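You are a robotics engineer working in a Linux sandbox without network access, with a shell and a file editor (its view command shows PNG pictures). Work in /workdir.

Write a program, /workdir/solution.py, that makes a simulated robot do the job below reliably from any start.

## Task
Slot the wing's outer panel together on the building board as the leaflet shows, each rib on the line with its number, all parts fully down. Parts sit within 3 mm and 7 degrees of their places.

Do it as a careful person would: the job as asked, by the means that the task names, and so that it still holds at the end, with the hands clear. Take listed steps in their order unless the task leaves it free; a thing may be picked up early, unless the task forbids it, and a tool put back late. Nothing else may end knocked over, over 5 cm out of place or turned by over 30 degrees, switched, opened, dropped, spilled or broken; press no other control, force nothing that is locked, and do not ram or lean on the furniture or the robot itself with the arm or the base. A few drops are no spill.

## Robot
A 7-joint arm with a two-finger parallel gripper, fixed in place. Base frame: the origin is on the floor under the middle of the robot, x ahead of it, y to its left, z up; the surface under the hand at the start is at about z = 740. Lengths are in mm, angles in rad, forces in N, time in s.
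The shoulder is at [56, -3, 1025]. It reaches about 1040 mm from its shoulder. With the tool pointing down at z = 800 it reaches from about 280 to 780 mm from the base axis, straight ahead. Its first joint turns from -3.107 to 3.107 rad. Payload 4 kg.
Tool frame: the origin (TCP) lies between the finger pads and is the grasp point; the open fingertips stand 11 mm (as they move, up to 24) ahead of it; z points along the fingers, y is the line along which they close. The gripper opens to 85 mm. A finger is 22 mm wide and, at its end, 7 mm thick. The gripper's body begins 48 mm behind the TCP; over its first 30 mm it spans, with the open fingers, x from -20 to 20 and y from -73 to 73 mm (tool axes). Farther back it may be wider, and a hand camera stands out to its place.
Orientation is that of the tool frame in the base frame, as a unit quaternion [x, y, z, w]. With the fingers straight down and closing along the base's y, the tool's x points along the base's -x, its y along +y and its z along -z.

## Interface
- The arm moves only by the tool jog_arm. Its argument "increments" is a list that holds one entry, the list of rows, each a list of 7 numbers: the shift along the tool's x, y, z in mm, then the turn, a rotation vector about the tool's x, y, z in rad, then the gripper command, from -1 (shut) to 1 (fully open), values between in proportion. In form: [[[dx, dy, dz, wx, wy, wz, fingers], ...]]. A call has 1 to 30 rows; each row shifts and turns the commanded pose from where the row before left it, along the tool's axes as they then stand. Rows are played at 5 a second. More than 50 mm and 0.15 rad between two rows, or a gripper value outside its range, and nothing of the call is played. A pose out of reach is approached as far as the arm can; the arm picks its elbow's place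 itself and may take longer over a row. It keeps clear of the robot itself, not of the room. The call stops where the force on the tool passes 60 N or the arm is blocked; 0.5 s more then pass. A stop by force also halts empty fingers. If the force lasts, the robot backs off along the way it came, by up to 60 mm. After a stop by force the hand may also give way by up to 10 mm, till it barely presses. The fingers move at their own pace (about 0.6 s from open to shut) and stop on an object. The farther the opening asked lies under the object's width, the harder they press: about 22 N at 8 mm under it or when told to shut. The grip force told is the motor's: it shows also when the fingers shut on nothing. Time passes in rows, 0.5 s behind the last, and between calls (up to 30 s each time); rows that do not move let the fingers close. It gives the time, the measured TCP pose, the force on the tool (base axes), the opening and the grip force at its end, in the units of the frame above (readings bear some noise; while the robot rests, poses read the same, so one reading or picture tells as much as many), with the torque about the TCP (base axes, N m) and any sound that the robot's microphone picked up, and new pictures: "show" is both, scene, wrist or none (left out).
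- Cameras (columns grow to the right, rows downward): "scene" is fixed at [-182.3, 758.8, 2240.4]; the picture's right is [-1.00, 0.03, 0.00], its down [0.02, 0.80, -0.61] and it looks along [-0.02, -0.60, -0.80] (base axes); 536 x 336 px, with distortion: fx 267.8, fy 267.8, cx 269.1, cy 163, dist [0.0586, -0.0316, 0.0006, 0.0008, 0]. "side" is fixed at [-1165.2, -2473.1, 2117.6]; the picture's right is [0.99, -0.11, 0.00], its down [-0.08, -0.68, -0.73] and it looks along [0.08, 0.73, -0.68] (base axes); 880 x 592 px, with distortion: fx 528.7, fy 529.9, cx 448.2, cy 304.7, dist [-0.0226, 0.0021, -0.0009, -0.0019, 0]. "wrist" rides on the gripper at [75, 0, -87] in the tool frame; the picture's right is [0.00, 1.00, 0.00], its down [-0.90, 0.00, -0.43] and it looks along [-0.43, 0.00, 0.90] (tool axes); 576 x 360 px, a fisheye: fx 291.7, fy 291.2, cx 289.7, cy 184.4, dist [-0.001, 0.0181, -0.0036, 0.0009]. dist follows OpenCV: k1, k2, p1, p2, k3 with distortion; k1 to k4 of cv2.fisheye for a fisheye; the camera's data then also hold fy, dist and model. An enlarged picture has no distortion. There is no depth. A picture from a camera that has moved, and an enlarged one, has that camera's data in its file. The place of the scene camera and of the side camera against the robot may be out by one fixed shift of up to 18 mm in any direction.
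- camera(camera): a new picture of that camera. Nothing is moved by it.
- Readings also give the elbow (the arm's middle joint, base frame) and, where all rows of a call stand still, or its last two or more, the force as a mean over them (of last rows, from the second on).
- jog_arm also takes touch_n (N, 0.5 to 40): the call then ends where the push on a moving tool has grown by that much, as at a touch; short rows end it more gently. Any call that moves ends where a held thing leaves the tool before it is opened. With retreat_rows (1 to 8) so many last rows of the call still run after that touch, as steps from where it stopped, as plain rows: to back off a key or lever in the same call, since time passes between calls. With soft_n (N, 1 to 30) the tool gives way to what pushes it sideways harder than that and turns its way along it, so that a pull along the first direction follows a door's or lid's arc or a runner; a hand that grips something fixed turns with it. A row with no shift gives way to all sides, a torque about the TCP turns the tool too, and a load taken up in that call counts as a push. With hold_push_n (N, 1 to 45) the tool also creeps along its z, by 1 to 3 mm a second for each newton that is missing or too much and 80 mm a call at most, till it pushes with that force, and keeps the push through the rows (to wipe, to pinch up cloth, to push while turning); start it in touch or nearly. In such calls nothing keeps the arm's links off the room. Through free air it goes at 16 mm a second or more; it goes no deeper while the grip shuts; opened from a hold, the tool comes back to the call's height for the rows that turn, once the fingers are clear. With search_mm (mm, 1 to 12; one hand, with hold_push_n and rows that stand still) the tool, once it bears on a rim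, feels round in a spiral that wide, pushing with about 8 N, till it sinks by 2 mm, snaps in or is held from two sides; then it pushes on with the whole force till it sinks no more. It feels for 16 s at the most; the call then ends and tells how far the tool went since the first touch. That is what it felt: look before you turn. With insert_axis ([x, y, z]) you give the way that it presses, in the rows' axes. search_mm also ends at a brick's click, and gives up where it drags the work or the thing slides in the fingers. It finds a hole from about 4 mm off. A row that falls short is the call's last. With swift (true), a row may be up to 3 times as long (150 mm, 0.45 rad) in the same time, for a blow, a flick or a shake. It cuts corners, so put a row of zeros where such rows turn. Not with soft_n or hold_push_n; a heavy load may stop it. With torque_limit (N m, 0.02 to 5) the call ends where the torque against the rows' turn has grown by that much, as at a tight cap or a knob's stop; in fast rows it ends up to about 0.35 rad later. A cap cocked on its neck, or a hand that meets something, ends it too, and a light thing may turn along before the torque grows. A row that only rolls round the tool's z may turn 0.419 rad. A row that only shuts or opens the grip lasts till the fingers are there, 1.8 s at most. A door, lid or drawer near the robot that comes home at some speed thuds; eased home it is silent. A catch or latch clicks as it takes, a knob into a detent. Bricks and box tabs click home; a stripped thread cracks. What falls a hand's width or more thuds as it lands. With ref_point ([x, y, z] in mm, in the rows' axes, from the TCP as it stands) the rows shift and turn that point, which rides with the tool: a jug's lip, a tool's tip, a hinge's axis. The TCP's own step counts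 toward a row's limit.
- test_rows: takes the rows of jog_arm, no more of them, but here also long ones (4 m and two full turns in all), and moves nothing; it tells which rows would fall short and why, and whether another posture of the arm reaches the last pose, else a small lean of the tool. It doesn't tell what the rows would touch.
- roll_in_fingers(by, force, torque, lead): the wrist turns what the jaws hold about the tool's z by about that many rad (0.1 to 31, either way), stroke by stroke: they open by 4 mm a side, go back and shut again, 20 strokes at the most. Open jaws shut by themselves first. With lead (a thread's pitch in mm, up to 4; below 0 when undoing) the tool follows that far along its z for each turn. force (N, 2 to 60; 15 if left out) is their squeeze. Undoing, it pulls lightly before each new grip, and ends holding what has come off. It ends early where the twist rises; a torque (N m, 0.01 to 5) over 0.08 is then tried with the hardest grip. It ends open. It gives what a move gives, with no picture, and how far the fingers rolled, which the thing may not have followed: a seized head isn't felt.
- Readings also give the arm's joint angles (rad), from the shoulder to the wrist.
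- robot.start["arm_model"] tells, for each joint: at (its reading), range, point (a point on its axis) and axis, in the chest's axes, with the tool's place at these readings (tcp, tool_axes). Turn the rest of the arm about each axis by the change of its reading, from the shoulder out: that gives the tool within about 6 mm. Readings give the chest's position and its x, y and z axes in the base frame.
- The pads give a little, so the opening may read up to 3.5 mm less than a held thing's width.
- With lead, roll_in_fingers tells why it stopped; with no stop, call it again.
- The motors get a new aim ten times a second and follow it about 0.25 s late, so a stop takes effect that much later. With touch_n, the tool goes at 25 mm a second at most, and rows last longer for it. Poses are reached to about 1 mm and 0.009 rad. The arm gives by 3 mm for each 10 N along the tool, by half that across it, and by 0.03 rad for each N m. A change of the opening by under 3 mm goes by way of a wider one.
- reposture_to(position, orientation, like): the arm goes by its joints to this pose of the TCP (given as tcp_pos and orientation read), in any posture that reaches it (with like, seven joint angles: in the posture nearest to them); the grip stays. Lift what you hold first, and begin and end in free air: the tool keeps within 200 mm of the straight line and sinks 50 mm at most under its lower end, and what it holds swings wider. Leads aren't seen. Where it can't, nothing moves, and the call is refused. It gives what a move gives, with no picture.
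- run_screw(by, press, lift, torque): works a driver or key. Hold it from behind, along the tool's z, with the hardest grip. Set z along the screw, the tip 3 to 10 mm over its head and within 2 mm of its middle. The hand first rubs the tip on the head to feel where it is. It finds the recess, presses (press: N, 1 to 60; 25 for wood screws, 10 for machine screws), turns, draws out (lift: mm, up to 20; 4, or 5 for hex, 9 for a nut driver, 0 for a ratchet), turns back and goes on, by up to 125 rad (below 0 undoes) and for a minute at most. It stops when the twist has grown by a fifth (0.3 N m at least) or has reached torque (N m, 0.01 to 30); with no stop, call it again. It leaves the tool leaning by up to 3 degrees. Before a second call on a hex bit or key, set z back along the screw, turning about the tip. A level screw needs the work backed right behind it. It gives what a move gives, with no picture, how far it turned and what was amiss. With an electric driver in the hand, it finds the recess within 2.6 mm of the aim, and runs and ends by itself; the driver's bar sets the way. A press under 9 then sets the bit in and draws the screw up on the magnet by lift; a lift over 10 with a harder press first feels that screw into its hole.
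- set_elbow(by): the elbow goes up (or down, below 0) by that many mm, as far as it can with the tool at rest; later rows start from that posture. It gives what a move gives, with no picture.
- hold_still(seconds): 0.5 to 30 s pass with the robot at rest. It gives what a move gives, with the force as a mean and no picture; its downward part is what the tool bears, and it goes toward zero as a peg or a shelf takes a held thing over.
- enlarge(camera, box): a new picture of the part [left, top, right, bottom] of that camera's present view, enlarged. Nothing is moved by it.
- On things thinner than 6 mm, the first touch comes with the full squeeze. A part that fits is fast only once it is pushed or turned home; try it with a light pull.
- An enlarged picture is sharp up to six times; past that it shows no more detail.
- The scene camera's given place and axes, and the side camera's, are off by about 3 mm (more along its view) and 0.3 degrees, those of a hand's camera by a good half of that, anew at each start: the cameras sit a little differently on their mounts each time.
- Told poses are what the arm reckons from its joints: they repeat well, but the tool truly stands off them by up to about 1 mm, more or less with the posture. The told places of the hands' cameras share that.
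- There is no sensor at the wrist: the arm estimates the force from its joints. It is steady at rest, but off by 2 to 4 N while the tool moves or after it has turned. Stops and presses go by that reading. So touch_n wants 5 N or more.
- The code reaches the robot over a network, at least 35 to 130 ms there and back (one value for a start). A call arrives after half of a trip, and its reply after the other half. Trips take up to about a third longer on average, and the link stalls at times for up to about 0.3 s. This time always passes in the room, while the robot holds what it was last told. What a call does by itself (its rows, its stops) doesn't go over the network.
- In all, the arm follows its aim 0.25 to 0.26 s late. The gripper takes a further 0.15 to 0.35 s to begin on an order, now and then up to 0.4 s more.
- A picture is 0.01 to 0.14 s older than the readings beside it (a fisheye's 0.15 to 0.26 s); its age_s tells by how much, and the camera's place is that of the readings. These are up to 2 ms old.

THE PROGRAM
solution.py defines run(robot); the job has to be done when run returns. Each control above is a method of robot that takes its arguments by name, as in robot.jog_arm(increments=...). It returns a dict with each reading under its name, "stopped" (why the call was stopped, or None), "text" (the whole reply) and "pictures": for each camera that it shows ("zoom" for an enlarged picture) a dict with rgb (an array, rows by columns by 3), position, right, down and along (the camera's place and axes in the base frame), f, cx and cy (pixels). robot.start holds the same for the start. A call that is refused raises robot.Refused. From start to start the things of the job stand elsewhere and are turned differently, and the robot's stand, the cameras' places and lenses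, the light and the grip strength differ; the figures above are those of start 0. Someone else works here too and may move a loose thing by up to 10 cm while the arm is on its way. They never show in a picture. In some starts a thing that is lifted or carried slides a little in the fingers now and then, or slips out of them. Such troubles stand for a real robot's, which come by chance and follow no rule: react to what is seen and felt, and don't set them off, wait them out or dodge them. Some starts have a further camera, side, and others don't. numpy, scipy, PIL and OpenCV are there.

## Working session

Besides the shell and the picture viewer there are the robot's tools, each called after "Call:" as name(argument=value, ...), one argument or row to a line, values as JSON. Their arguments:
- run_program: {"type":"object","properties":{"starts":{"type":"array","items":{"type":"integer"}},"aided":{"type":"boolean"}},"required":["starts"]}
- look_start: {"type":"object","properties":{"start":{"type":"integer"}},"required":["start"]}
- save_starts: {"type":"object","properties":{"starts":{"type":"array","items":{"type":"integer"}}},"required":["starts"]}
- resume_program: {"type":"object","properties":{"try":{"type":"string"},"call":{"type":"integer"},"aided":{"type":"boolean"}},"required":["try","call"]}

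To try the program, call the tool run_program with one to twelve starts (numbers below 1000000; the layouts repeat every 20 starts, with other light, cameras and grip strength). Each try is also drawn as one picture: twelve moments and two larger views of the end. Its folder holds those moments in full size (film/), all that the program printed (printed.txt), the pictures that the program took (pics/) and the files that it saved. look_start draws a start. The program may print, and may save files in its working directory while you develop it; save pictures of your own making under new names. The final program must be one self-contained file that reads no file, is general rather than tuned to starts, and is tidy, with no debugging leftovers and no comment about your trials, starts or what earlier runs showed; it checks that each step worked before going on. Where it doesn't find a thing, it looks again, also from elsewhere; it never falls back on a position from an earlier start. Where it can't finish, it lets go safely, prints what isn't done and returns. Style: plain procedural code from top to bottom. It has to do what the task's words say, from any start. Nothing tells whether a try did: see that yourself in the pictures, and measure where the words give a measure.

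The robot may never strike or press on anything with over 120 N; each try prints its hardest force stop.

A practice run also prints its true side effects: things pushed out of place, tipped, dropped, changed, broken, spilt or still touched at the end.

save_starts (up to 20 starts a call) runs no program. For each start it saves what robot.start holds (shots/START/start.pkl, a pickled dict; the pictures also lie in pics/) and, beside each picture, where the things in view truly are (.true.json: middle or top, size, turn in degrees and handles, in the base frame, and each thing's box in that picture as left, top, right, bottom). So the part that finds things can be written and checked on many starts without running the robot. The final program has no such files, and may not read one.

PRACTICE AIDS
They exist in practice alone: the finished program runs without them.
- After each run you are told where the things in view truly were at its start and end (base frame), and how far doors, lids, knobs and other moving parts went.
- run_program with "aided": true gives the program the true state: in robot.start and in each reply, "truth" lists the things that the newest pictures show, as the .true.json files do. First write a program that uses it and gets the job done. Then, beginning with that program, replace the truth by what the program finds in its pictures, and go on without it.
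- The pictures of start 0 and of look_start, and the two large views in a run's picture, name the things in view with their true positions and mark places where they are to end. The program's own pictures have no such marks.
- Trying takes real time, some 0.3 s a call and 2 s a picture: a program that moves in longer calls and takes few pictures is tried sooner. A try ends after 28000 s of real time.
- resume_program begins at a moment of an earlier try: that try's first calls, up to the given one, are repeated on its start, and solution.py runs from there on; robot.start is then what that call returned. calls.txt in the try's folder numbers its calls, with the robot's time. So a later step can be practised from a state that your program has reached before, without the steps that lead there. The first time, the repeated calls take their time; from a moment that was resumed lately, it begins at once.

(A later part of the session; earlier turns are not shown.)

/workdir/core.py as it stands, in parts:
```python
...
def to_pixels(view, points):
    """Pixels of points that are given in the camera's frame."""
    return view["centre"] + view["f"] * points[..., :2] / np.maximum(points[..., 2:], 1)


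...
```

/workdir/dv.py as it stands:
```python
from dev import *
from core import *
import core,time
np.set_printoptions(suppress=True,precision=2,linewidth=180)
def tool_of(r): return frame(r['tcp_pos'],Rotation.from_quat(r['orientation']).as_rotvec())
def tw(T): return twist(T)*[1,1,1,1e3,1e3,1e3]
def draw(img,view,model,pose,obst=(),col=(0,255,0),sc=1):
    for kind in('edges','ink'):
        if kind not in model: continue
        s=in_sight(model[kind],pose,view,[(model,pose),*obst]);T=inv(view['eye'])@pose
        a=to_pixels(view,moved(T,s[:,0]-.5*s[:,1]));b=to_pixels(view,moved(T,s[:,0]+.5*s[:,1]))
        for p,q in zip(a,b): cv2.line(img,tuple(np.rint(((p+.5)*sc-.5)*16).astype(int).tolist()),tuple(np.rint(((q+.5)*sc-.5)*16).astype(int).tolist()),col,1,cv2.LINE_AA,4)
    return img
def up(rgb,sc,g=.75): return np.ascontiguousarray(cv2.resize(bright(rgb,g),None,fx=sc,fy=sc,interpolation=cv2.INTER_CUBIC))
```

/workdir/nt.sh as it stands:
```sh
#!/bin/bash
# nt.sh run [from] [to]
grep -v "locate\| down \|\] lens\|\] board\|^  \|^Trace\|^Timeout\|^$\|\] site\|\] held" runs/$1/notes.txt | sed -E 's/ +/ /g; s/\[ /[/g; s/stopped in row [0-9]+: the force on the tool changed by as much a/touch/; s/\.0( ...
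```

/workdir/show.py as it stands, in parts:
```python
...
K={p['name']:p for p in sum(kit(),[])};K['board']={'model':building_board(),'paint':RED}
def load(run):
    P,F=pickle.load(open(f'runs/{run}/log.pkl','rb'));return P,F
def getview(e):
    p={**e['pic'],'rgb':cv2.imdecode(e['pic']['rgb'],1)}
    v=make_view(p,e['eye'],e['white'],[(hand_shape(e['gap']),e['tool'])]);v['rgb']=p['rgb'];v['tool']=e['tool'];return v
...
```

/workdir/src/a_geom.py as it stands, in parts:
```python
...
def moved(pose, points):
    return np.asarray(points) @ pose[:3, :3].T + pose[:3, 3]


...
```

```bash
cd /workdir && cat src/g_job.py src/z_dev.py
```

```text
# ---------------------------------------------------------------- handling the parts

NUDGES = ((0, -1), (0, 1), (-0.8, 0), (0.8, 0), (0, -2), (0, 2), (-1.7, 0), (1.7, 0), (0, 0))  # on the board
DOWN = 1.8  # a part counts as seated when the arm tells that it is less high than this
TIME_LIMIT = 2400


def home_of(cell, part):
    return cell["board"]["pose"] @ part["home"]


def unfitted(parts):
    return [part for part in parts if part["rack"] != "board"]


def height_over(cell, target):
    return cell["tool"][2, 3] - target[2, 3]


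def holding(cell):
    return abs(cell["reading"]["finger_gap"] - cell["load"]) < 1.2 + 0.1 * cell["load"]


def close_on(cell, width):
    cell["load"] = width
    play(cell, [], gap=max(0, width - 10), rest=4)
    return holding(cell)


def let_go(cell):
    play(cell, [], gap=max(cell["load"], cell["reading"]["finger_gap"]) + 6, rest=4)
    move(cell, cell["aim"] @ frame((0, 0, -35)), pace=15)


def abandon(cell, part, held):
    """Gives up carrying a part. If it is still between the fingers, it is lowered till it touches something."""
    still_held = cell["reading"]["finger_gap"] > cell["gap"] + 1.5
    if still_held:
        move(cell, raised(cell["aim"], TABLE + 26 - cell["aim"][2, 3]), pace=5, touch_n=7)
    was, now = (place_of(part["model"], pose) for pose in (part["pose"], cell["tool"] @ held))
    if norm((now - was)[:2]) > 10:
        spot = now if still_held else (was + now) / 2
        part["pose"] = pose_at(part["model"], (*spot[:2], TABLE + 20, now[3], 0, 0))
    let_go(cell)


def surfaces(cell, but):
    """Points all over the board and the parts."""
    board = cell["board"]
    return np.concatenate([moved(pose, model[kind][:, 0]) for kind in ("skin", "edges")
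                           for model, pose in [*shapes(cell, but), (board["model"]["slab"], board["pose"])]])


def free_pinches(cell, part):
    """Ways to take a part when things lie out of order: by its sides or, near its balance, by its top and bottom edges.

    Each is a cost, the frame on the part that the fingertips go to, the width, and the opening to come with.
    """
    model, (width, x, z) = part["model"], part["grip"]
    roll, own = place_of(model, part["pose"])[5], model["edges"][:, 0]
    around = moved(inv(part["pose"]), surfaces(cell, [part]))
    around = around[abs(around[:, 1]) < 60]
    stations = x + np.arange(-60, 61, 5)
    stations = stations[abs(stations - model["middle"][0]) < max(1, model["size"][0] / 2 - 18)]
    hovers = [upright((0, 0, 0), 0, pitch) @ frame((0, 0, -55)) for pitch in np.linspace(-0.3, 0.3, 5)]
    for along, lean, rise in itertools.product(stations, np.linspace(-0.45, 0.45, 7), (0, 0.5)):
        skew = roll - lean
        flat = 1.05 < abs(skew) < 2.1 and abs(along - model["balance"]) < 7 and len(resting_rolls(model)) > 1
        if not flat and abs(skew) > 0.65:
            continue
        level = z + rise * (model["size"][2] - z)
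        pinch = frame((along, 0, level), (-skew, 0, 0))
        near = moved(inv(pinch), own[abs(own[:, 0] - along) < 12])
        low, high = near.min(0), near.max(0)
        pinch = pinch @ frame((0, (low[1] + high[1]) / 2, low[2] if flat else min(0, low[2] + level)))
        points = moved(inv(pinch), around[abs(around[:, 0] - along) < 13])
        strain = min(abs(overreach(part["pose"] @ pinch @ hover)) for hover in hovers)
        for spare in (6, 3):
            opening = high[1] - low[1] + spare
            in_the_way = points[abs(points[:, 1]) < opening / 2 + 7.5 + 0.75 * points[:, 2].clip(0, 10), 2]
            sunk = TABLE - (part["pose"] @ pinch)[2, 3] + (opening / 2 + 7) * abs(np.sin(lean))
            cost = 2 * max(0, sunk - 1, *in_the_way) + abs(along - x) / 15 + 3 * rise - spare / 3
            cost += 3 * abs(lean) + 4 * np.sin(2 * skew) ** 2 + strain
            yield cost, pinch, opening - spare if flat else width, opening


def choose_grasp(pinch, width, places):
    """The tool's pose on a part, leaning as little as the reach to these places of the part allows."""
    options = []
    for yaw, pitch in itertools.product((0, np.pi), np.arange(-0.3, 0.31, 0.02)):
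        grasp = pinch @ upright((0, 0, 0), yaw, pitch) @ frame((0, 0, -finger_reach(width)))
        strain = sum(abs(overreach(raised(place @ grasp, 30))) for place in places)
        winding = max(abs(to_polar(place @ grasp)[3]) for place in places)
        options.append((strain + 150 * abs(pitch) + 20 * winding, grasp))
    return min(options, key=lambda option: option[0])[1]


def squared(held, point):
    """A part's pose in the tool's frame once the pads have shut flat on its sides, at this point of it."""
    along, across = unit(held[:3, 0] * (1, 0, 1)), (0, np.sign(held[1, 1]), 0)
    turn = Rotation.from_matrix(np.c_[along, across, np.cross(along, across)]).as_rotvec()
    return frame(moved(held, point) * (1, 0, 1), turn) @ frame(-point)


def fingertips(part, held):
    """Where the fingertips are on a part that is held by its sides."""
    return moved(inv(held), (0, 0, finger_reach(part["grip"][0])))


def edgewise(held):
    """Whether a part is held by its top and bottom edges."""
    return abs(held[2, 2]) < 0.65


def pick(cell, part):
    """Takes hold of a part. Gives its pose in the tool's frame, or None."""
    width, x, z = part["grip"]
    ways = [(0, frame((x, 0, z)), width, width + 6)]
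    if not all(other["rack"] for other in cell["parts"]):
        ways = [way for way in free_pinches(cell, part) if way[0] < 12]
    if not ways:
        note("no free pinch")
        return None
    _, pinch, width, opening = min(ways, key=lambda way: way[0])
    places = [part["pose"]] if edgewise(pinch) else [part["pose"], home_of(cell, part) @ frame((x, 0, z)) @ inv(pinch)]
    target = part["pose"] @ choose_grasp(pinch, width, places)
    if not move(cell, target @ frame((0, 0, -35)), gap=opening):
        tidy_posture(cell, 0)
        return None
    for _ in range(2):
        if move(cell, target, pace=5, touch_n=12):
            break
    note("grasp", tw(inv(target) @ cell["tool"])[:3], min(w[0] for w in ways), twist(pinch)[:4], opening)
    if height_over(cell, target) > (2.5 if part["rack"] else 5) or not close_on(cell, width):
        note("missed", cell["reading"]["finger_gap"])
        play(cell, [], gap=opening, rest=4)
        move(cell, target @ frame((0, 0, -45)), pace=15)
        return None
    held = inv(cell["tool"]) @ part["pose"]
    return held if edgewise(held) else squared(held, pinch[:3, 3] * (1, 0, 1))


def carry(cell, target):
    """Lifts the held part clear and takes it to the target. True if it has got there."""
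    move(cell, raised(cell["aim"], 30), pace=10)
    if holding(cell) and not go_high(cell, target) and holding(cell):
        tidy_posture(cell, 0)
        go_high(cell, target)
    return holding(cell) and norm((cell["tool"] - target)[:3, 3]) < 4


def lower(cell, aim):
    """Steps down towards the aim till the arm lags behind, which means that it bears on something."""
    while True:
        level = max(height_over(cell, aim) - 4.5, -3.5)
        free = move(cell, raised(aim, level), pace=5)
        if not free or height_over(cell, aim) - level > 2.2 or level == -3.5:
            note(" down", level, tw(inv(aim) @ cell["tool"]), cell["reading"]["contact_force"])
            return height_over(cell, aim)


def seat(cell, target):
    """Lowers the held part. Where it meets something, it is lifted and tried a little aside. Gives its height."""
    aim = target
    height = lowest = lower(cell, aim)
    for nudge in NUDGES:
        if height <= DOWN or not holding(cell):
            break
        lifted, aim = raised(aim, height + 2), frame(cell["board"]["pose"][:3, :2] @ nudge) @ target
        move(cell, lifted, lifted, raised(aim, height + 1.5))
        height = lower(cell, aim)
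        if height < lowest - 1.5:
            target, lowest = aim, height
    move(cell, raised(aim, height - 0.5))
    return height


def put_back(cell, part, held):
    """Stands the held part where it first stood."""
    target = raised(part["stand"], max(0, -fingertips(part, held)[2])) @ inv(held)
    if carry(cell, reachable(raised(target, 35))):
        seat(cell, reachable(target))
        note("put back", height_over(cell, target))
        part["pose"] = part["stand"]
        let_go(cell)
    else:
        abandon(cell, part, held)


def slide_clear(cell, part):
    """Makes room for the fingers beside a part that lies flat, by sliding it under the edge of their tips.

    It goes away from what is nearest, and then partly back, in case it has met a rack and pushed that along.
    """
    model, pose = part["model"], part["pose"]
    spot = moved(pose, (model["balance"], *model["middle"][1:]))
    across = frame(spot, (0, 0, outward(np.cross(pose[:3, 0], (0, 0, 1)), spot)))
    own = moved(inv(across) @ pose, model["edges"][abs(model["edges"][:, 0, 0] - model["balance"]) < 8, 0])
    half, _, top = own.max(0)
    fixed = moved(inv(across), surfaces(cell, unfitted(cell["parts"])))
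    walls = fixed[(abs(fixed[:, 1]) < 18) & (fixed[:, 2] > 0), 0]
    room = {side: min(side * walls[side * walls > 0], default=99) - half for side in (-1, 1)}
    way = max(room, key=room.get)
    if room[-way] > 18:
        stands = moved(inv(across), [moved(other["stand"], other["model"]["middle"]) for other in cell["parts"]])
        way = 1 if min(stands, key=norm)[0] < 0 else -1
        room[-way] = 6
    out = min(36 - room[-way], room[way] + half - max(half, 23))
    back = np.clip((room[way] - room[-way]) / 2, out - 14, out)
    note("slide", np.array([0, 0, -top]), np.array([0, 0, top]), room[-way], room[way])
    if top > 8 or back < 3:
        return
    target = across @ upright((0, 0, top), 0, 0.35 * way) @ frame((11 * way, 0, -finger_reach(0)))
    target = lean_to_reach(raised(target, 35), spot) @ target
    go_high(cell, raised(target, 35), gap=0)
    height = lower(cell, raised(target, -3)) - 3
    if height < 3:
        move(cell, *(frame(way * shift * across[:3, 0]) @ raised(target, height - 2.5) for shift in (0, out, back)),
             pace=3, touch_n=20)
        part["pose"] = frame(way * back * across[:3, 0]) @ pose
    move(cell, raised(cell["aim"], 35), pace=15)
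    for rack in ("strips", "ribs"):
        for other in contents(cell, rack)[:1]:
            find(cell, other)


def swing(cell, target):
    """Goes to the target by turning about the wrist."""
    change = twist(inv(cell["aim"] @ frame(WRIST)) @ target @ frame(WRIST))
    return play(cell, [cell["aim"] @ frame(share * change[:3]) @ turn_about(WRIST, share * change[3:])
                       for share in np.linspace(0.05, 1, 20)], rest=1)


def stand_up(cell, part, held):
    """Uprights a part that lay flat and is held by its top and bottom edges, and puts it back in its rack.

    The hand rolls till the part stands on the lower pad, leaning towards the palm. When the fingers
    ease off it lies down on that pad, and they can shut on its sides.
    """
    model, side = part["model"], np.sign(part["pose"][2, 1])
    _, width, height = model["size"]
    foot = np.array([model["balance"], 0, model["corners"][:, 2].min()])
    level = from_polar(480, to_polar(cell["aim"])[1], TABLE + 330 - SHOULDER[2], 0, 0, 0, 0)
    lean = max(0.22, np.arctan2(width, height) + 0.05, np.arcsin(held[2, 2]) + 0.15)
    if not carry(cell, level):
        abandon(cell, part, held)
        return
    if swing(cell, level @ turn_about(WRIST, (-np.sign(held[1, 2]) * (np.pi / 2 + lean), 0, 0))):
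        play(cell, [], gap=np.hypot(width, height) + 3, rest=2)
        close_on(cell, width)
        snap(cell)
    note("flipped", cell["reading"]["finger_gap"], cell["reading"]["joint angles"])
    swing(cell, level)
    cell["load"] = width
    toppled = held @ turn_about(foot + (0, side * width / 2, 0), (-side * np.pi / 2, 0, 0))
    put_back(cell, part, squared(toppled, foot))


# ---------------------------------------------------------------- building the wing

def over_home(part, held, board_pose):
    """The tool's pose that puts the held part home, tipped a little if the arm can't reach it otherwise."""
    width, x, _ = part["grip"]
    lift = max(0, -moved(part["home"], fingertips(part, held))[2])  # the fingertips may touch the board first
    home = raised(board_pose @ part["home"], lift)
    target = home @ inv(held)
    return lean_to_reach(raised(target, part["entry"]), moved(home, (x, -width / 2, 0))) @ target


def sight_in(cell, part, held):
    """Sees how the part lies in the hand and the board under it. Gives the tool's pose that puts it home, or None."""
    board, (_, x, z) = cell["board"], part["grip"]
    sight = min(105, part["model"]["size"][0] / 2 + 25)
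    view = view_of(cell, photograph(cell, moved(cell["tool"], [(-10, -35, 25), (-10, 35, 25), (sight, 0, 25)])))
    pose, _ = fit(part, view["tool"] @ held, [view], [], IN_THE_HAND, (x, 0, z))
    note("held", part["name"], tw(inv(view["tool"] @ held) @ pose), _)
    around = [*shapes(cell, [board, part]), (part["model"], pose)]
    site, agreement = fit(board, board["pose"], [view], around, CALIBRATED, moved(part["home"], (x, 0, 0)))
    note("site", tw(inv(board["pose"] @ part["home"]) @ site @ part["home"]), agreement)
    return over_home(part, inv(view["tool"]) @ pose, site) if agreement > 0.45 else None


def place(cell, part, held):
    """Carries the held part to the board and seats it.

    It is first held over the plain plan beside its place, where its edges show well. A part that feels
    too high from two sightings has likely slid down in the fingers, so it is let go to be looked at.
    """
    for aside in ((-20, 12, 0), (-14, -12, 0)):
        beside = over_home(part, held, cell["board"]["pose"]) @ frame(aside)
        if not carry(cell, raised(beside, 44 - part["home"][2, 3])):
            trouble(cell, part, "lost")
            abandon(cell, part, held)
            return
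        target = sight_in(cell, part, held)
        if target is None:
            put_back(cell, part, held)
            find_board(cell, survey(cell, *FANS[0]))
            return
        move(cell, raised(target, height_over(cell, target)), raised(target, part["entry"]), pace=15)
        part["pose"] = home_of(cell, part)
        height = seat(cell, target) if holding(cell) else 0
        note("seated", part["name"], height)
        if height <= DOWN or not holding(cell):
            break
    let_go(cell)


def install(cell, part):
    """Fits one part, going back to it a few times if it isn't seen to be in its place."""
    for tries_left in range(5, -1, -1):
        tidy_posture(cell)
        part["lost"] = cell["reading"]["time"] > TIME_LIMIT or not find(cell, part)
        if part["lost"]:
            return
        if lies_at(part["model"], part["pose"], home_of(cell, part)):
            part["pose"], part["rack"] = home_of(cell, part), "board"
        if part["rack"] == "board" or not tries_left:
            return
        held = pick(cell, part)
        part["rack"] = None
        if held is None:
            if tries_left % 2 == 0 and not lies_at(part["model"], part["pose"], part["stand"], 8):
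                slide_clear(cell, part)
        elif edgewise(held):
            stand_up(cell, part, held)
        elif abs(fingertips(part, held)[0] - part["grip"][1]) > 7:
            put_back(cell, part, held)
        else:
            place(cell, part, held)


def review(cell):
    """Looks over the whole wing once more. The two lower spars hardly show, but the ribs hold them down."""
    board = cell["board"]
    views = [inspect(cell, board["model"], board["pose"] @ frame((x, 0, 0)), pitch, 0, 0)
             for x, pitch in ((-110, 0.1), (-110, 0.6), (110, 0.6), (110, 0.1))]
    for part in cell["parts"][2:]:
        pose, agreement = fit(part, part["pose"], views, shapes(cell, [part]), SET_DOWN)
        note("review", part["name"], tw(inv(part["pose"]) @ pose), agreement, lies_at(part["model"], pose, part["pose"], 4))
        if agreement < 0.45 or not lies_at(part["model"], pose, part["pose"], 4):
            part["rack"] = None


def run(robot):
    steps = kit()
    cell = {"robot": robot, "gap": 85, "load": 0, "lens error": np.eye(4), "parts": sum(steps, []),
            "board": {"model": building_board(), "paint": RED, "home": np.eye(4), "rack": "board", "pose": None}}
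    take_reading(cell, robot.start)
    reset_aim(cell)
    tidy_posture(cell)
    for step in steps if take_stock(cell) else []:
        for _ in range(2):  # a part that has fallen among others may come free once they are gone
            for part in unfitted(step):
                install(cell, part)
        if unfitted(step):
            break
    if not unfitted(cell["parts"]):
        review(cell)
    go_high(cell, reachable(raised(cell["aim"], 60)))
    left = [part["name"] for part in unfitted(cell["parts"])]
    print("Not fitted: " + ", ".join(left) if left else "All parts are in place.")


# ---- development hooks
import pickle,time,traceback
np.set_printoptions(suppress=True,precision=1,linewidth=200)
_LOG=open('notes.txt','w');_PICS=[];_FITS=[];_CELL={};_MOVES=[];_READ=[];_LIMIT=1000
def tw(T): return twist(T)*[1,1,1,1e3,1e3,1e3]
def note(*a):
    print(f'[{len(_PICS)-1}]',*[round(float(x),2) if isinstance(x,(float,np.floating)) else x for x in a],file=_LOG,flush=True)
def _state(cell): return {p.get('name','board'):(p['pose'],p['rack']) for p in [cell['board'],*cell['parts']]}
_view_of=view_of
def view_of(cell,picture):
    v=_view_of(cell,picture);v['n']=len(_PICS);_CELL['c']=cell
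    _PICS.append(dict(pic={**picture,'rgb':cv2.imencode('.png',picture['rgb'])[1]},eye=v['eye'],white=cell['white'],gap=cell['reading']['finger_gap'],tool=v['tool'],time=cell['reading']['time'],
        poses={k:p[0] for k,p in _state(cell).items()},state=_state(cell),lens=cell['lens error']))
    return v
_fit=fit
def fit(thing,pose,view,*a,**k):
    r=_fit(thing,pose,view,*a,**k)
    for v in view if isinstance(view,list) else [view]: _FITS.append((v['n'],thing.get('name','board' if thing is _CELL['c']['board'] else None),pose,r[0],r[1]))
    return r
_take=take_reading
def take_reading(cell,r):
    _take(cell,r);_READ.append((r['time'],cell['tool'],r['joint angles'],r['finger_gap'],r['contact_force'],r['text'].split('chest axes')[-1].partition('\n')[2][:300]))
    if r['time']>_LIMIT: raise TimeoutError('dev limit')
    if r.get('stopped') or 'sound' in r.get('text','') : note('EVENT',r['time'],(r.get('stopped') or '')[:60],r['tcp_pos'],r['finger_gap'],r['contact_force'],{k:v for k,v in r.items() if 'sound' in k or 'hear' in k})
_track=track_aim
def track_aim(cell):
    _MOVES.append((cell['reading']['time'],cell['aim'],cell['tool']));return _track(cell)
def trouble(cell,part,why):
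    note('TROUBLE',part['name'],why,cell['reading']['time'],cell['reading']['tcp_pos'],cell['reading']['finger_gap'])
    r=cell['robot'].camera(camera='scene')
    note('TRUTH',[(t['name'],t['centre'],t['yaw'],t['tilt']) for t in r.get('truth',[]) if t['name']==part['name'] or t['tilt']>3])
def snap(cell): view_of(cell,photograph(cell,moved(cell['tool'],[(-30,-50,25),(-30,50,25),(60,0,25),(0,0,-20)])))
class _Dropper:
    def __init__(s,robot): s.r=robot;s.left=None
    def __getattr__(s,k): return getattr(s.r,k)
    def jog_arm(s,increments,**k):
        rows=[list(r) for r in increments[0]]
        if s.left is not None:
            if s.left<len(rows):
                g=rows[0][6];rows=rows[:s.left+3];rows+=[[0]*6+[g] for _ in range(s.left+7-len(rows))]
                for r in rows[s.left:s.left+3]: r[6]=min(1,(_CELL['c']['load']+10)/42.5-1)
                note('DROP');s.left=None
            else: s.left-=len(rows)
        return s.r.jog_arm(increments=[rows],**k)
_MODE='job';_LIMIT=2900
_install=install;_place=place
def place(cell,part,held):
    if _MODE=='drops' and not part.get('dropped') and _RNG.random()<0.25:
        part['dropped']=True;cell['robot'].left=int(_RNG.integers(3,12))
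    _place(cell,part,held)
_sight_in=sight_in
def sight_in(cell,*a):
    cell['robot'].left=None;return _sight_in(cell,*a)
def _drill(cell,_):
    P=cell['parts'];order=_RNG.permutation([0,1,14,15,16]);ribs=_RNG.permutation(np.arange(4,14))
    for i in [x for pair in zip(ribs,order) for x in pair]:
        part=P[i];tidy_posture(cell)
        if not examine(cell,part): continue
        part['stand']=part['pose'];held=pick(cell,part)
        if held is None: continue
        rack=part['rack'];part['rack']=None;cell['robot'].left=int(_RNG.integers(5,10))
        if carry(cell,raised(over_home(part,held,cell['board']['pose']),44-part['home'][2,3])): play(cell,[],rest=5)
        abandon(cell,part,held)
        for n in range(4):
            tidy_posture(cell)
            if not find(cell,part): note('RESULT',part['name'],'not found');break
            d=twist(inv(part['stand'])@part['pose'])
            if abs(d[1])<4 and abs(d[2])<3 and abs(d[3])<.15: note('RESULT',part['name'],'back',n,d);part['rack']=rack;break
            if n==3: note('RESULT',part['name'],'failed');break
            held=pick(cell,part)
            if held is not None: (stand_up if edgewise(held) else put_back)(cell,part,held)
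    raise TimeoutError
def _moved(cell,part):
    n=part['name'];a=_RNG.uniform(0,6.3);d=_RNG.uniform(40,100)
    ch=frame((d*np.cos(a),d*np.sin(a),0))@turn_about(part['pose'][:3,3],(0,0,_RNG.uniform(-.3,.3)))
    if not part.get('fooled') and part['rack']:
        part['fooled']=True
        if n in('rear spar','rib 2','rib 8','rib 10','brace','servo tray','servo','thin spar cap'): shift_rack(cell,part['rack'],ch);note('FOOL',n,d)
        if n in('rib 3','top spar'):
            note('FOOL board',d)
            for t in contents(cell,'board'): t['pose']=frame((30,-15,0))@t['pose']
    _install(cell,part)
_run=run
def run(robot):
    global _RNG,install
    t=time.process_time();_RNG=np.random.default_rng(int(robot.start['pictures']['wrist']['rgb'].sum()))
    if _MODE=='drill': install=_drill
    if _MODE=='moved': install=_moved
    try:_run(_Dropper(robot))
    except TimeoutError: note('limit')
    except Exception: note(traceback.format_exc());print('CRASH')
    note('cpu',time.process_time()-t)
    pickle.dump((_PICS,_FITS),open('log.pkl','wb'));pickle.dump(_MOVES,open('moves.pkl','wb'));pickle.dump(_READ,open('read.pkl','wb'))
```

```bash
cd /workdir && cat show.py; ls runs/026_start110; ./nt.sh 026_start110 84 120; cat runs/026_start110/printed.txt; grep -n "locate\|servo" runs/026_start110/notes.txt | cut -c1-160
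```

```text
from dv import *
import sys
K={p['name']:p for p in sum(kit(),[])};K['board']={'model':building_board(),'paint':RED}
def load(run):
    P,F=pickle.load(open(f'runs/{run}/log.pkl','rb'));return P,F
def getview(e):
    p={**e['pic'],'rgb':cv2.imdecode(e['pic']['rgb'],1)}
    v=make_view(p,e['eye'],e['white'],[(hand_shape(e['gap']),e['tool'])]);v['rgb']=p['rgb'];v['tool']=e['tool'];return v
if __name__=='__main__':
    # show.py cols scale overlay run:n,n,n run:n ...
    c=int(sys.argv[1]);sc=float(sys.argv[2]);ov=int(sys.argv[3]);ims=[];lab=[]
    import glob
    for a in sys.argv[4:]:
        run,ns=a.split(':');P,F=load(run)
        for n in [m for x in ns.split(',') for m in (range(int(x.split('-')[0]),int(x.split('-')[-1])+1))]:
            if n>=len(P): continue
            v=getview(P[n]);im=up(v['rgb'],sc,.85)
            for m,name,p0,p1,q in F:
                if m==n and name and ov: draw(im,v,K[name]['model'],p1,sc=sc,col=(0,255,0) if name!='board' else (255,0,255))
            ims.append(im);lab.append(f'{run[9:]}:{n}')
    mont(ims,c,labels=lab)
calls.txt
film
film.png
log.pkl
moves.pkl
notes.txt
pics
printed.txt
read.pkl
solution.py
[84] check brace [0. 0. -0.1 2.9 1.3 -3.4] 0.91 0.99 731.6
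[85] see servo tray [0.6 -0.1 -0.6 -0.3 0.4 0.3] 1.23 0.92 742.1
[85] grasp [-0.7 -0.2 0.6] 0 [0. 0. -4. 0.] 44
[86] seated servo tray 0.09
[87] check servo tray [0. 0.4 0.2 6.9 1.1 -1.3] 1.17 0.97 766.0
[88] see servo [-1.7 -10.9 0. 1.8 0.1 51.8] 0 0.29 768.9
[88] TROUBLE servo not there 768.9 [377.5, 750.9, 814.3] 0.0
[88] TRUTH []
[91] see servo [0.9 -7.3 0. -1.2 -0. -29.8] 0 0.32 781.1
[91] hunt servo [371. 807.3 758.4 -41.2 29.2 9.3] 0.35
[94] study servo [0. 28.2 20.7 10.2 27.5 28.4 23.8 32.8 21.3 7.5 29.2 25.8 16.6]
[94] hunt servo [376.1 800.4 762. 0. 0. 0. ] 0.0
[98] hunt servo [376.1 800.4 762. 0. 0. 0. ] 0.0
[102] hunt servo [376.1 800.4 762. 0. 0. 0. ] 0.0
[103] see servo [-0.2 1. 0. 2.3 -0. 3.7] 0 0.28 841.7
[103] TROUBLE servo not there 841.7 [389.9, 760.2, 812.8] 0.0
[103] TRUTH []
[105] hunt servo [396.6 819.6 760. -93.5 -29.2 -11. ] 0.35
[108] study servo [0. 14.5 11.9 9.7 10.9 9.1 9.8 12.8 12.3 9.7 11.6 9.8 8.9]
[108] hunt servo [376.1 800.4 762. 0. 0. 0. ] 0.0
[112] hunt servo [376.1 800.4 762. 0. 0. 0. ] 0.0
[116] hunt servo [376.1 800.4 762. 0. 0. 0. ] 0.0
[116] cpu 150.88
Not fitted: servo, top spar, thin spar cap
3:[10] locate None [114.5 436.4 751.9   0.   -0.   -0.8] 0.78 0.74
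4:[11] locate None [538.3 346.7 745.7  -0.   -0.    0.7] 0.59 0.6
5:[12] locate None [372.7 267.4 744.1  -0.   -0.    2.4] 1.11 1.0
6:[13] locate None [333.3 227.6 754.6  -0.   -0.    2.4] 1.21 1.0
7:[14] locate None [633.  189.8 740.2   0.    0.   -0.4] 0.24 0.84
8:[15] locate None [363.5 788.1 740.   -0.   -0.   -0.8] 0.26 0.59
121:[66] locate None [606.4 265.3 745.9  -0.   -0.    0.7] 0.74 0.68
159:[85] see servo tray [ 0.6 -0.1 -0.6 -0.3  0.4  0.3] 1.23 0.92 742.1
161:[86] held servo tray [-0.4  0.  -0.1 -0.5  3.8  1.9] 1.0
164:[86] seated servo tray 0.09
165:[87] check servo tray [ 0.   0.4  0.2  6.9  1.1 -1.3] 1.17 0.97 766.0
166:[88] see servo [ -1.7 -10.9   0.    1.8   0.1  51.8] 0.0 0.29 768.9
167:[88] TROUBLE servo not there 768.9 [377.5, 750.9, 814.3] 0.0
169:[90] locate None [376.1 800.4 740.    0.    0.   -0.8] 0.26 0.41
170:[91] see servo [  0.9  -7.3   0.   -1.2  -0.  -29.8] 0.0 0.32 781.1
171:[91] hunt servo [371.  807.3 758.4 -41.2  29.2   9.3] 0.35
172:[94] study servo [ 0.  28.2 20.7 10.2 27.5 28.4 23.8 32.8 21.3  7.5 29.2 25.8 16.6]
173:[94] hunt servo [376.1 800.4 762.    0.    0.    0. ] 0.0
174:[98] hunt servo [376.1 800.4 762.    0.    0.    0. ] 0.0
175:[102] hunt servo [376.1 800.4 762.    0.    0.    0. ] 0.0
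176:[103] see servo [-0.2  1.   0.   2.3 -0.   3.7] 0.0 0.28 841.7
177:[103] TROUBLE servo not there 841.7 [389.9, 760.2, 812.8] 0.0
179:[105] locate None [396.7 824.  740.    0.    0.    2.3] 0.27 0.33
180:[105] hunt servo [396.6 819.6 760.  -93.5 -29.2 -11. ] 0.35
181:[108] study servo [ 0.  14.5 11.9  9.7 10.9  9.1  9.8 12.8 12.3  9.7 11.6  9.8  8.9]
182:[108] hunt servo [376.1 800.4 762.    0.    0.    0. ] 0.0
183:[112] hunt servo [376.1 800.4 762.    0.    0.    0. ] 0.0
184:[116] hunt servo [376.1 800.4 762.    0.    0.    0. ] 0.0
```

```bash
cd /workdir && python3 show.py 3 1 0 026_start110:14,15,88 && python3 -c "
from show import *
P,F=load('026_start110')
v=getview(P[14]);print(v['rgb'].shape,P[14]['white'])
m=K['servo']['model'];pose=[f for f in F if f[0]==14][0][3]
px=to_pixels(v,moved(inv(v['eye'])@pose,m['skin'][:,0])).astype(int)
h=v['hsv'][px[:,1],px[:,0]];print(np.percentile(h,[10,30,50,70,90],axis=0))
"; grep -h "locate" runs/026_*/notes.txt | awk '{print}' | grep " 7[34][09]\.[0-9 ]" | cut -c1-100
```

```text
(576, 576, 3) [0.96 0.99 1.05]
[[227.77   0.08 122.01]
 [231.15   0.17 176.64]
 [233.19   0.22 204.25]
 [236.36   0.3  217.3 ]
 [241.54   0.38 231.41]]
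[14] locate None [ 354.5 -151.8  739.7    0.     0.     2.1] 0.7 0.87
[14] locate None [511.8 352.4 739.6   0.   -0.   -0.4] 0.56 0.72
[14] locate None [ 416.2 -257.2  739.5   -0.    -0.    -1.6] 0.75 0.96
[14] locate None [273.7 322.6 740.   -0.    0.   -0.3] 0.67 0.69
[14] locate None [416.4 236.6 739.8   0.    0.    2.9] 0.79 0.9
[14] locate None [364.1 317.2 740.4  -0.    0.   -1.7] 0.71 0.71
[14] locate None [373.7 315.5 740.5   0.    0.    1.7] 0.65 0.71
[14] locate None [427.6 211.7 740.3   0.    0.   -1.8] 0.77 0.94
[14] locate None [606.3 215.3 740.   -0.   -0.   -1.6] 0.64 0.69
[14] locate None [633.  189.8 740.2   0.    0.   -0.4] 0.24 0.84
[15] locate None [363.5 788.1 740.   -0.   -0.   -0.8] 0.26 0.59
[90] locate None [376.1 800.4 740.    0.    0.   -0.8] 0.26 0.41
[105] locate None [396.7 824.  740.    0.    0.    2.3] 0.27 0.33
[14] locate None [ 393.5 -225.9  739.7   -0.    -0.     0. ] 0.66 0.82
[14] locate None [623.1  78.1 739.9   0.   -0.    0.7] 0.69 0.7
```

View /workdir/pics/a.png

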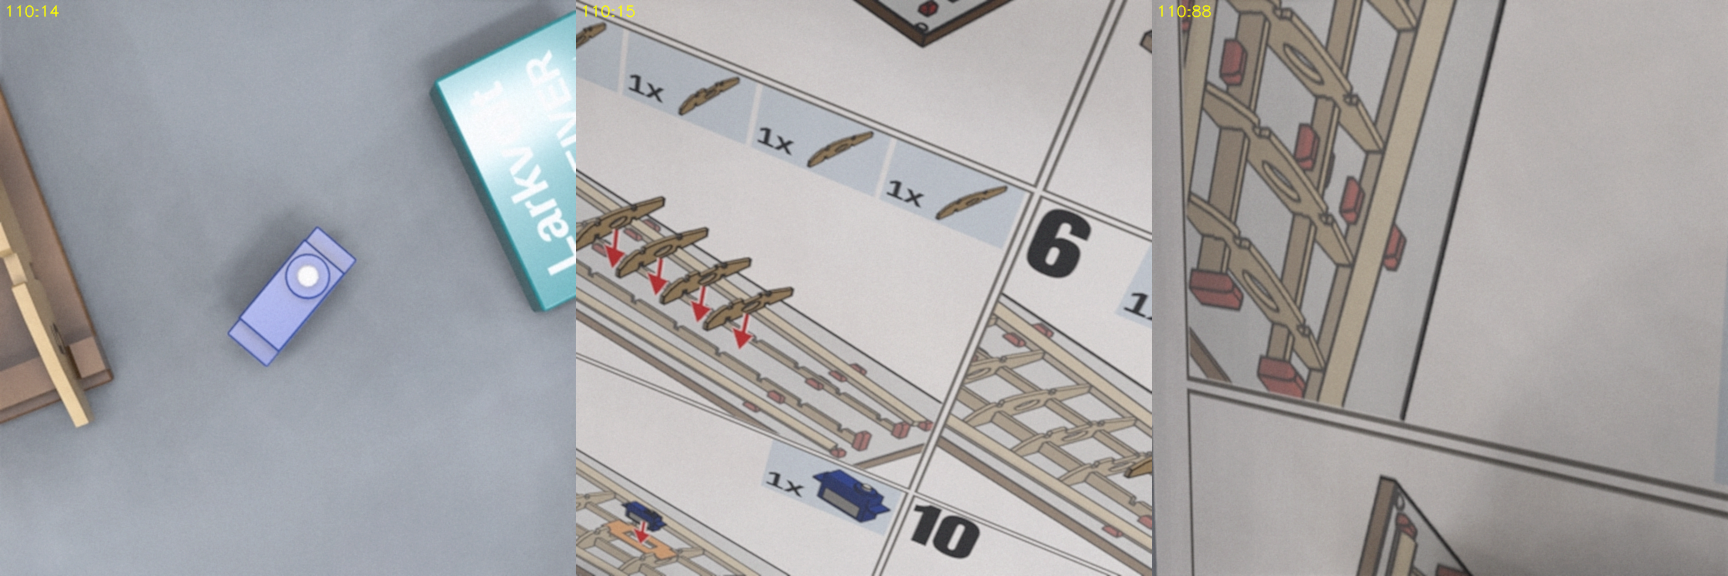

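```bash
cd /workdir && ./nt.sh 026_start101 70 130 130 | head -70; python3 show.py 4 0.7 0 026_start101:77,80,85,90,104,106,108,116
```

```text
[70] check rib 5 [0.8 0.2 -0.6 2.6 -1.8 2.2] 0.09 0.13 541.8
[73] study rib 5 [6.2 15.7 14.6 12.1 16. 12.8 13.4]
[73] TROUBLE rib 5 not there 549.1 [570.9, 316.3, 879] 0.0
[73] TRUTH []
[74] hunt rib 5 [613.6 441.2 744.2 49.8 2.2 -90.9] 1.14
[77] study rib 5 [83.1 30.2 41.7 118.6 27. 48.3 30.8]
[77] studied [614. 441.5 741.4 49.5 -0. -90.5] 0.81 573.5
[77] no free pinch
[77] slide [0. 0. -1.6] [0. 0. 1.6] 12.88 84.49
[78] see top spar [0.1 -1.1 -0.3 2. -0.1 2.7] 1.06 0.93 602.5
[79] see rib 6 [-0.1 -0.4 0.2 -1.4 0. 2. ] 0.73 0.87 606.5
[80] check rib 5 [-0.7 -0.5 6.1 -1.6 95.5 -2.7] 0.78 0.83 609.6
[83] study rib 5 [40.8 32.4 41.6 118.2 29.1 47.7 31.7]
[83] studied [630. 428.6 741.7 44. 0. -90.4] 0.8 617.2
[83] SHORT [0.6 0.1 -4.3 -5.3 3. 4.4]
[83] grasp [1. 2.3 -4.1] -2 [25. 1.6 14.5 1.6] 35.02
[83] missed 18.9
[84] check rib 5 [0.5 0.2 4.7 -3.8 62.1 -4.2] 1.1 0.8 639.8
[87] study rib 5 [57.8 31.8 39.8 114.8 27.8 47.6 32.6]
[87] studied [629. 431. 741.5 40.3 0. -90.4] 0.81 647.8
[87] SHORT [0.3 0.6 -4. -4.8 -0.5 0.6]
[87] grasp [0.5 2. -4.8] -2 [25. 1.6 14.5 1.6] 35.02
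[87] missed 20.0
[87] SHORT [-0.6 -0.1 2.6 3. -2.6 0.4]
[87] slide [0. 0. -1.6] [0. 0. 1.6] 6 29.79
[87] SHORT [-12. 5.4 -37.9 -238.3 227.6 -1159.3]
[87] SHORT [-3.3 15.6 -1.4 -230.9 223. -1109. ]
[88] see top spar [0. 0.1 -0.2 2.2 -0. 0.2] 1.07 0.95 673.9
[89] see rib 6 [-1.8 -10.5 -0.1 -2.8 0. -26.8] 0.28 0.21 678.0
[89] TROUBLE rib 6 not there 678 [619, 348.1, 859.6] 0.0
[89] TRUTH []
[92] see rib 6 [0.2 0.3 0.1 0.3 -0. -1.5] 0.73 0.88 689.1
[93] check rib 5 [0.4 -0.3 7.4 -4.9 48.1 -2.4] 1.19 0.8 691.7
[96] study rib 5 [31.7 31.5 41.8 116.5 27.5 46.4 32.8]
[96] studied [626.1 435.9 741.7 37.5 0.1 -90.3] 0.81 699.5
[96] SHORT [0.7 0.1 -4. -1.4 3.2 -1.2]
[96] grasp [1.1 0.9 -4.7] -2 [25. 1.6 14.5 1.6] 35.02
[96] missed 19.6
[96] SHORT [-0.6 -0.1 2.5 1.4 -0.8 1.4]
[97] check rib 5 [0.1 0.2 3.7 -3.1 -2.8 -4.9] 1.18 0.81 721.1
[100] study rib 5 [69.3 31.6 42.6 111.9 27. 45. 30.7]
[100] studied [624. 438.9 741.8 37.6 0.1 -90.4] 0.79 729.0
[101] see rib 6 [1. 5.7 0.1 -0.6 0. -2.5] 0.73 0.89 739.8
[101] grasp [0.2 -0. 0.1] -2 [25. 0. 8. 0.] 9.05
[102] seated rib 6 0.16
[103] check rib 6 [0.2 -0.3 -0.2 3.7 -7.1 1.8] 0.45 0.85 762.8
[104] see rib 7 [-0.3 3.3 -0. -3. -0.1 -24.6] 0.43 0.39 767.6
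[104] TROUBLE rib 7 not there 767.6 [660.6, 300.5, 857.9] 0.0
[104] TRUTH []
[107] see rib 7 [0.1 -1.3 0.2 -2.5 0. 1.4] 0.42 0.37 778.6
[107] hunt rib 7 [712.7 269.8 760.1 -143.8 4.2 -1.8] 0.53
[110] study rib 7 [33.2 48. 31.6 28.9 46.8 30.1 37.7]
[110] studied [718.2 268.9 768.3 39.1 0.3 -17. ] 0.63 788.5
[110] grasp [0.3 0. 0.4] -1.21 [25. 1. 8. 0.1] 13.23
[110] missed 6.0
[111] check rib 7 [-5.7 1.9 0.5 16.1 45.5 8.4] 0.54 0.69 810.6
[114] study rib 7 [40.9 44.6 29.3 32.3 44.2 30.2 27.1]
[114] studied [719. 267.7 768. 39.1 -0.1 -10.2] 0.55 818.7
[114] grasp [0.7 -0.5 0.4] -1.54 [25. 0.2 8. 0. ] 9.81
[114] missed 6.0
[114] slide [0. 0. -14.4] [0. 0. 14.4] 6 94.96
[115] check rib 7 [0.2 -1.4 0.2 -13.8 -2.6 2.5] 0.54 0.51 849.9
[118] study rib 7 [46.2 45.6 29.3 32.9 43.8 30. 27.2]
[118] studied [719.5 267.2 768.5 39.1 -0. -10. ] 0.56 857.5
[118] grasp [0.5 -0.1 0. ] -1.54 [25. 0.2 8. 0. ] 9.73
[118] missed 6.0
[119] check rib 7 [0.8 -1.6 0.9 -21.3 -0.5 1.7] 0.54 0.52 880.4
[119] grasp [-0. 0.7 0.5] -1.52 [25. 0.3 8. 0. ] 10.34
[119] missed 6.0
[119] slide [0. 0. -14.3] [0. 0. 14.3] 6 94.7
```

View /workdir/pics/a.png

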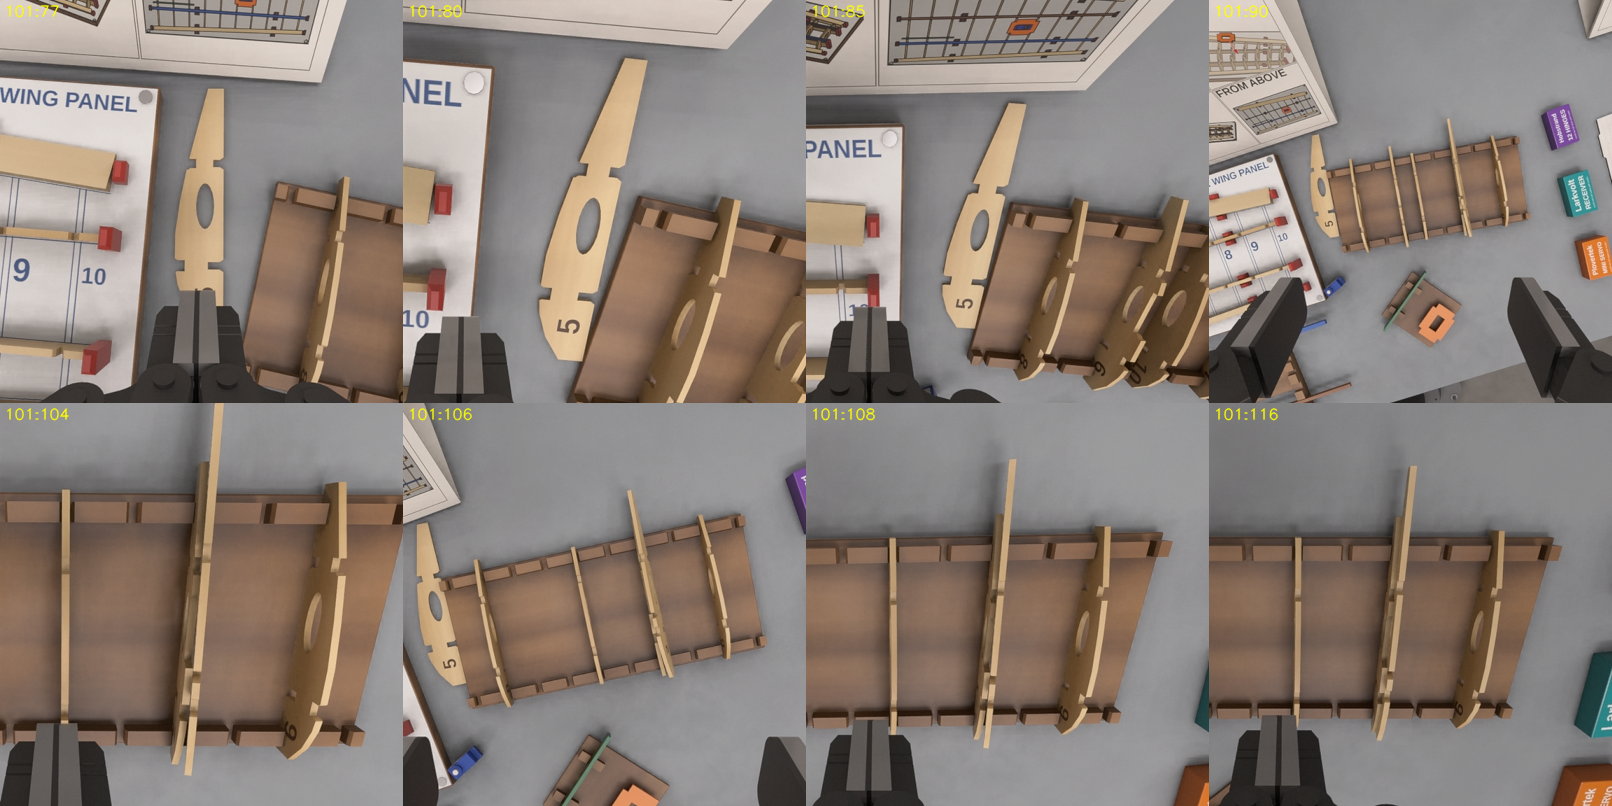

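```bash
cd /workdir && ./nt.sh 026_start106 68 104 110 | grep -v "TRUTH\|study\|check" | head -40;echo; ./nt.sh 026_start108 30 60 110 | grep -v "TRUTH\|study\|check" | head -40; python3 show.py 4 0.7 0 026_start106:74,76,89,93 026_start108:41,43,50,58
```

```text
[69] studied [474.1 281.6 741.5 -56.4 -0.1 88.9] 0.95 571.2
[69] EVENT 584.7 touch [472.2, 286.3, 772.2] 21.6 [-0.4, 0.1, 0.4]
[69] SHORT [-0.1 1.1 -7.8 -1.8 2.4 -3.4]
[69] EVENT 586 touch [472, 286, 772.2] 22.1 [0.3, 0.1, 1.4]
[69] SHORT [-0.2 0.7 -7.8 -1.8 2.4 1. ]
[69] grasp [-0.2 0.7 -7.8] -0.99 [-5. -1.6 8. -1.6] 22.05
[69] missed 22.1
[69] slide [0. 0. -1.7] [0. 0. 1.7] 6 90.97
[70] see top spar [0.2 -0.4 -0.2 3.3 -0.1 0.3] 0.97 0.92 607.1
[74] studied [453.6 267.7 741.1 -56.7 -0.1 90.3] 0.94 624.3
[74] grasp [0.4 0.3 0.2] -1 [-5. -1.5 8. -1.6] 22.01
[74] EVENT 645.1 stopped in row 15: the held thing left the tool; the command [453, 274.3, 1070.7] 5.1 [1.3, -
[74] SHORT [-0.7 -0.7 -0.7 -1.2 3.8 3. ]
[78] TROUBLE brace not there 658.7 [492.9, 208, 835.1] 0.0
[79] hunt brace [453.6 267.7 762. 0. 0. 0. ] 0.0
[83] hunt brace [453.6 267.7 762. 0. 0. 0. ] 0.0
[87] hunt brace [546.8 37.3 741.7 -135.2 0.1 97.4] 0.64
[90] studied [547.5 37.4 742.1 -134.9 0. 90. ] 0.74 708.3
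[90] EVENT 721.4 touch [551.8, 40.3, 783.9] 22.1 [1, 0.6, 0.3]
[90] SHORT [0.1 0.9 -18.7 -7.1 1. 2.6]
[90] EVENT 722.5 touch [552.3, 40, 784] 21.6 [-1.3, 0.9, 1.7]
[90] SHORT [0.3 1.5 -18.8 -0. -0.4 0.7]
[90] grasp [0.3 1.5 -18.8] -1 [-5. -1.5 8. -1.6] 22.0
[90] missed 21.6
[90] slide [0. 0. -1.5] [0. 0. 1.5] 6 91.0
[91] see top spar [-0. 0.1 -0. 2.4 -0. -0.2] 0.98 0.82 738.9
[92] EVENT 748.5 touch [551.2, 41.1, 784.2] 22.1 [-0.2, -0.6, 1.1]
[92] SHORT [0.6 0.2 -19.7 -0. -2.3 0.2]
[92] EVENT 749.7 touch [551.1, 41, 784.1] 21.6 [0, -0.4, 1.9]
[92] SHORT [0.5 0.2 -19.6 -3.4 0.7 0.2]
[92] grasp [0.5 0.2 -19.6] -1 [-5. -1.5 8. -1.6] 22.01
[92] missed 21.6
[94] EVENT 760.3 touch [550.5, 41.1, 783.8] 22.1 [-0.3, 0.7, 1.4]
[94] SHORT [0.1 -0.1 -19.3 -2.6 2.4 0.1]
[94] EVENT 761.4 touch [550.8, 41.2, 783.9] 21.6 [-1.1, 1.1, 0.7]
[94] SHORT [0.4 0. -19.4 -5.5 -1. 2. ]
[94] grasp [0.4 0. -19.4] -1 [-5. -1.5 8. -1.6] 22.01
[94] missed 21.6
[95] EVENT 769 touch [550.4, 41.1, 783.8] 22.1 [0, 1.3, 2.5]
[95] SHORT [-0. -0.2 -19.3 1.8 0.4 -3.5]

[32] TROUBLE trailing edge not there 226.1 [334.9, 555.1, 911.2] 0.0
[33] hunt trailing edge [513.3 727. 761.7 127.1 -1.9 12.3] 0.94
[36] studied [514.5 731.6 755.1 -54.8 -2.6 12.5] 0.88 241.7
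[36] no free pinch
[36] slide [0. 0. -2.6] [0. 0. 2.6] 6 87.23
[36] SHORT [-15.6 0.3 -7.9 1.9 4.5 -1.6]
[37] see top spar [-0.3 -0.6 -0.4 2.1 0.1 5.4] 0.89 0.88 262.4
[38] see rib 1 [-0. -0.5 0.1 -2. -0.1 0.4] 0.75 0.79 266.2
[43] studied [525.8 738.3 743.9 129.3 -0. -4.7] 0.99 282.3
[43] no free pinch
[45] no free pinch
[45] slide [0. 0. -5.7] [0. 0. 5.7] 6 87.64
[45] SHORT [-14.1 -0.3 -12.3 0.9 8. 0.6]
[46] see top spar [-0.2 -0.4 -0.2 2.4 0.1 -0.7] 0.93 0.91 309.7
[47] see rib 1 [-0.2 0.1 0. 0. 0. 0.1] 0.75 0.82 313.3
[52] studied [531.1 743.3 744.3 128.9 0. -5. ] 0.96 329.4
[52] no free pinch
[56] no free pinch
[58] no free pinch
[58] slide [0. 0. -5.7] [0. 0. 5.7] 6 87.62
[58] SHORT [3.8 -0.3 -4.6 2.1 7.4 -0.8]
[58] EVENT 361.6 touch [530, 742, 770.6] 0 [-0.8, -0.3, 1.6]
[58] SHORT [-23.5 -1.4 -16. -2.5 -8.1 -4. ]
[59] see top spar [0.1 0.3 -0.2 2.5 -0. 1.1] 0.93 0.88 365.6
[60] see rib 1 [0.1 0.1 0. 1.1 0.1 -0.6] 0.75 0.82 369.4
```

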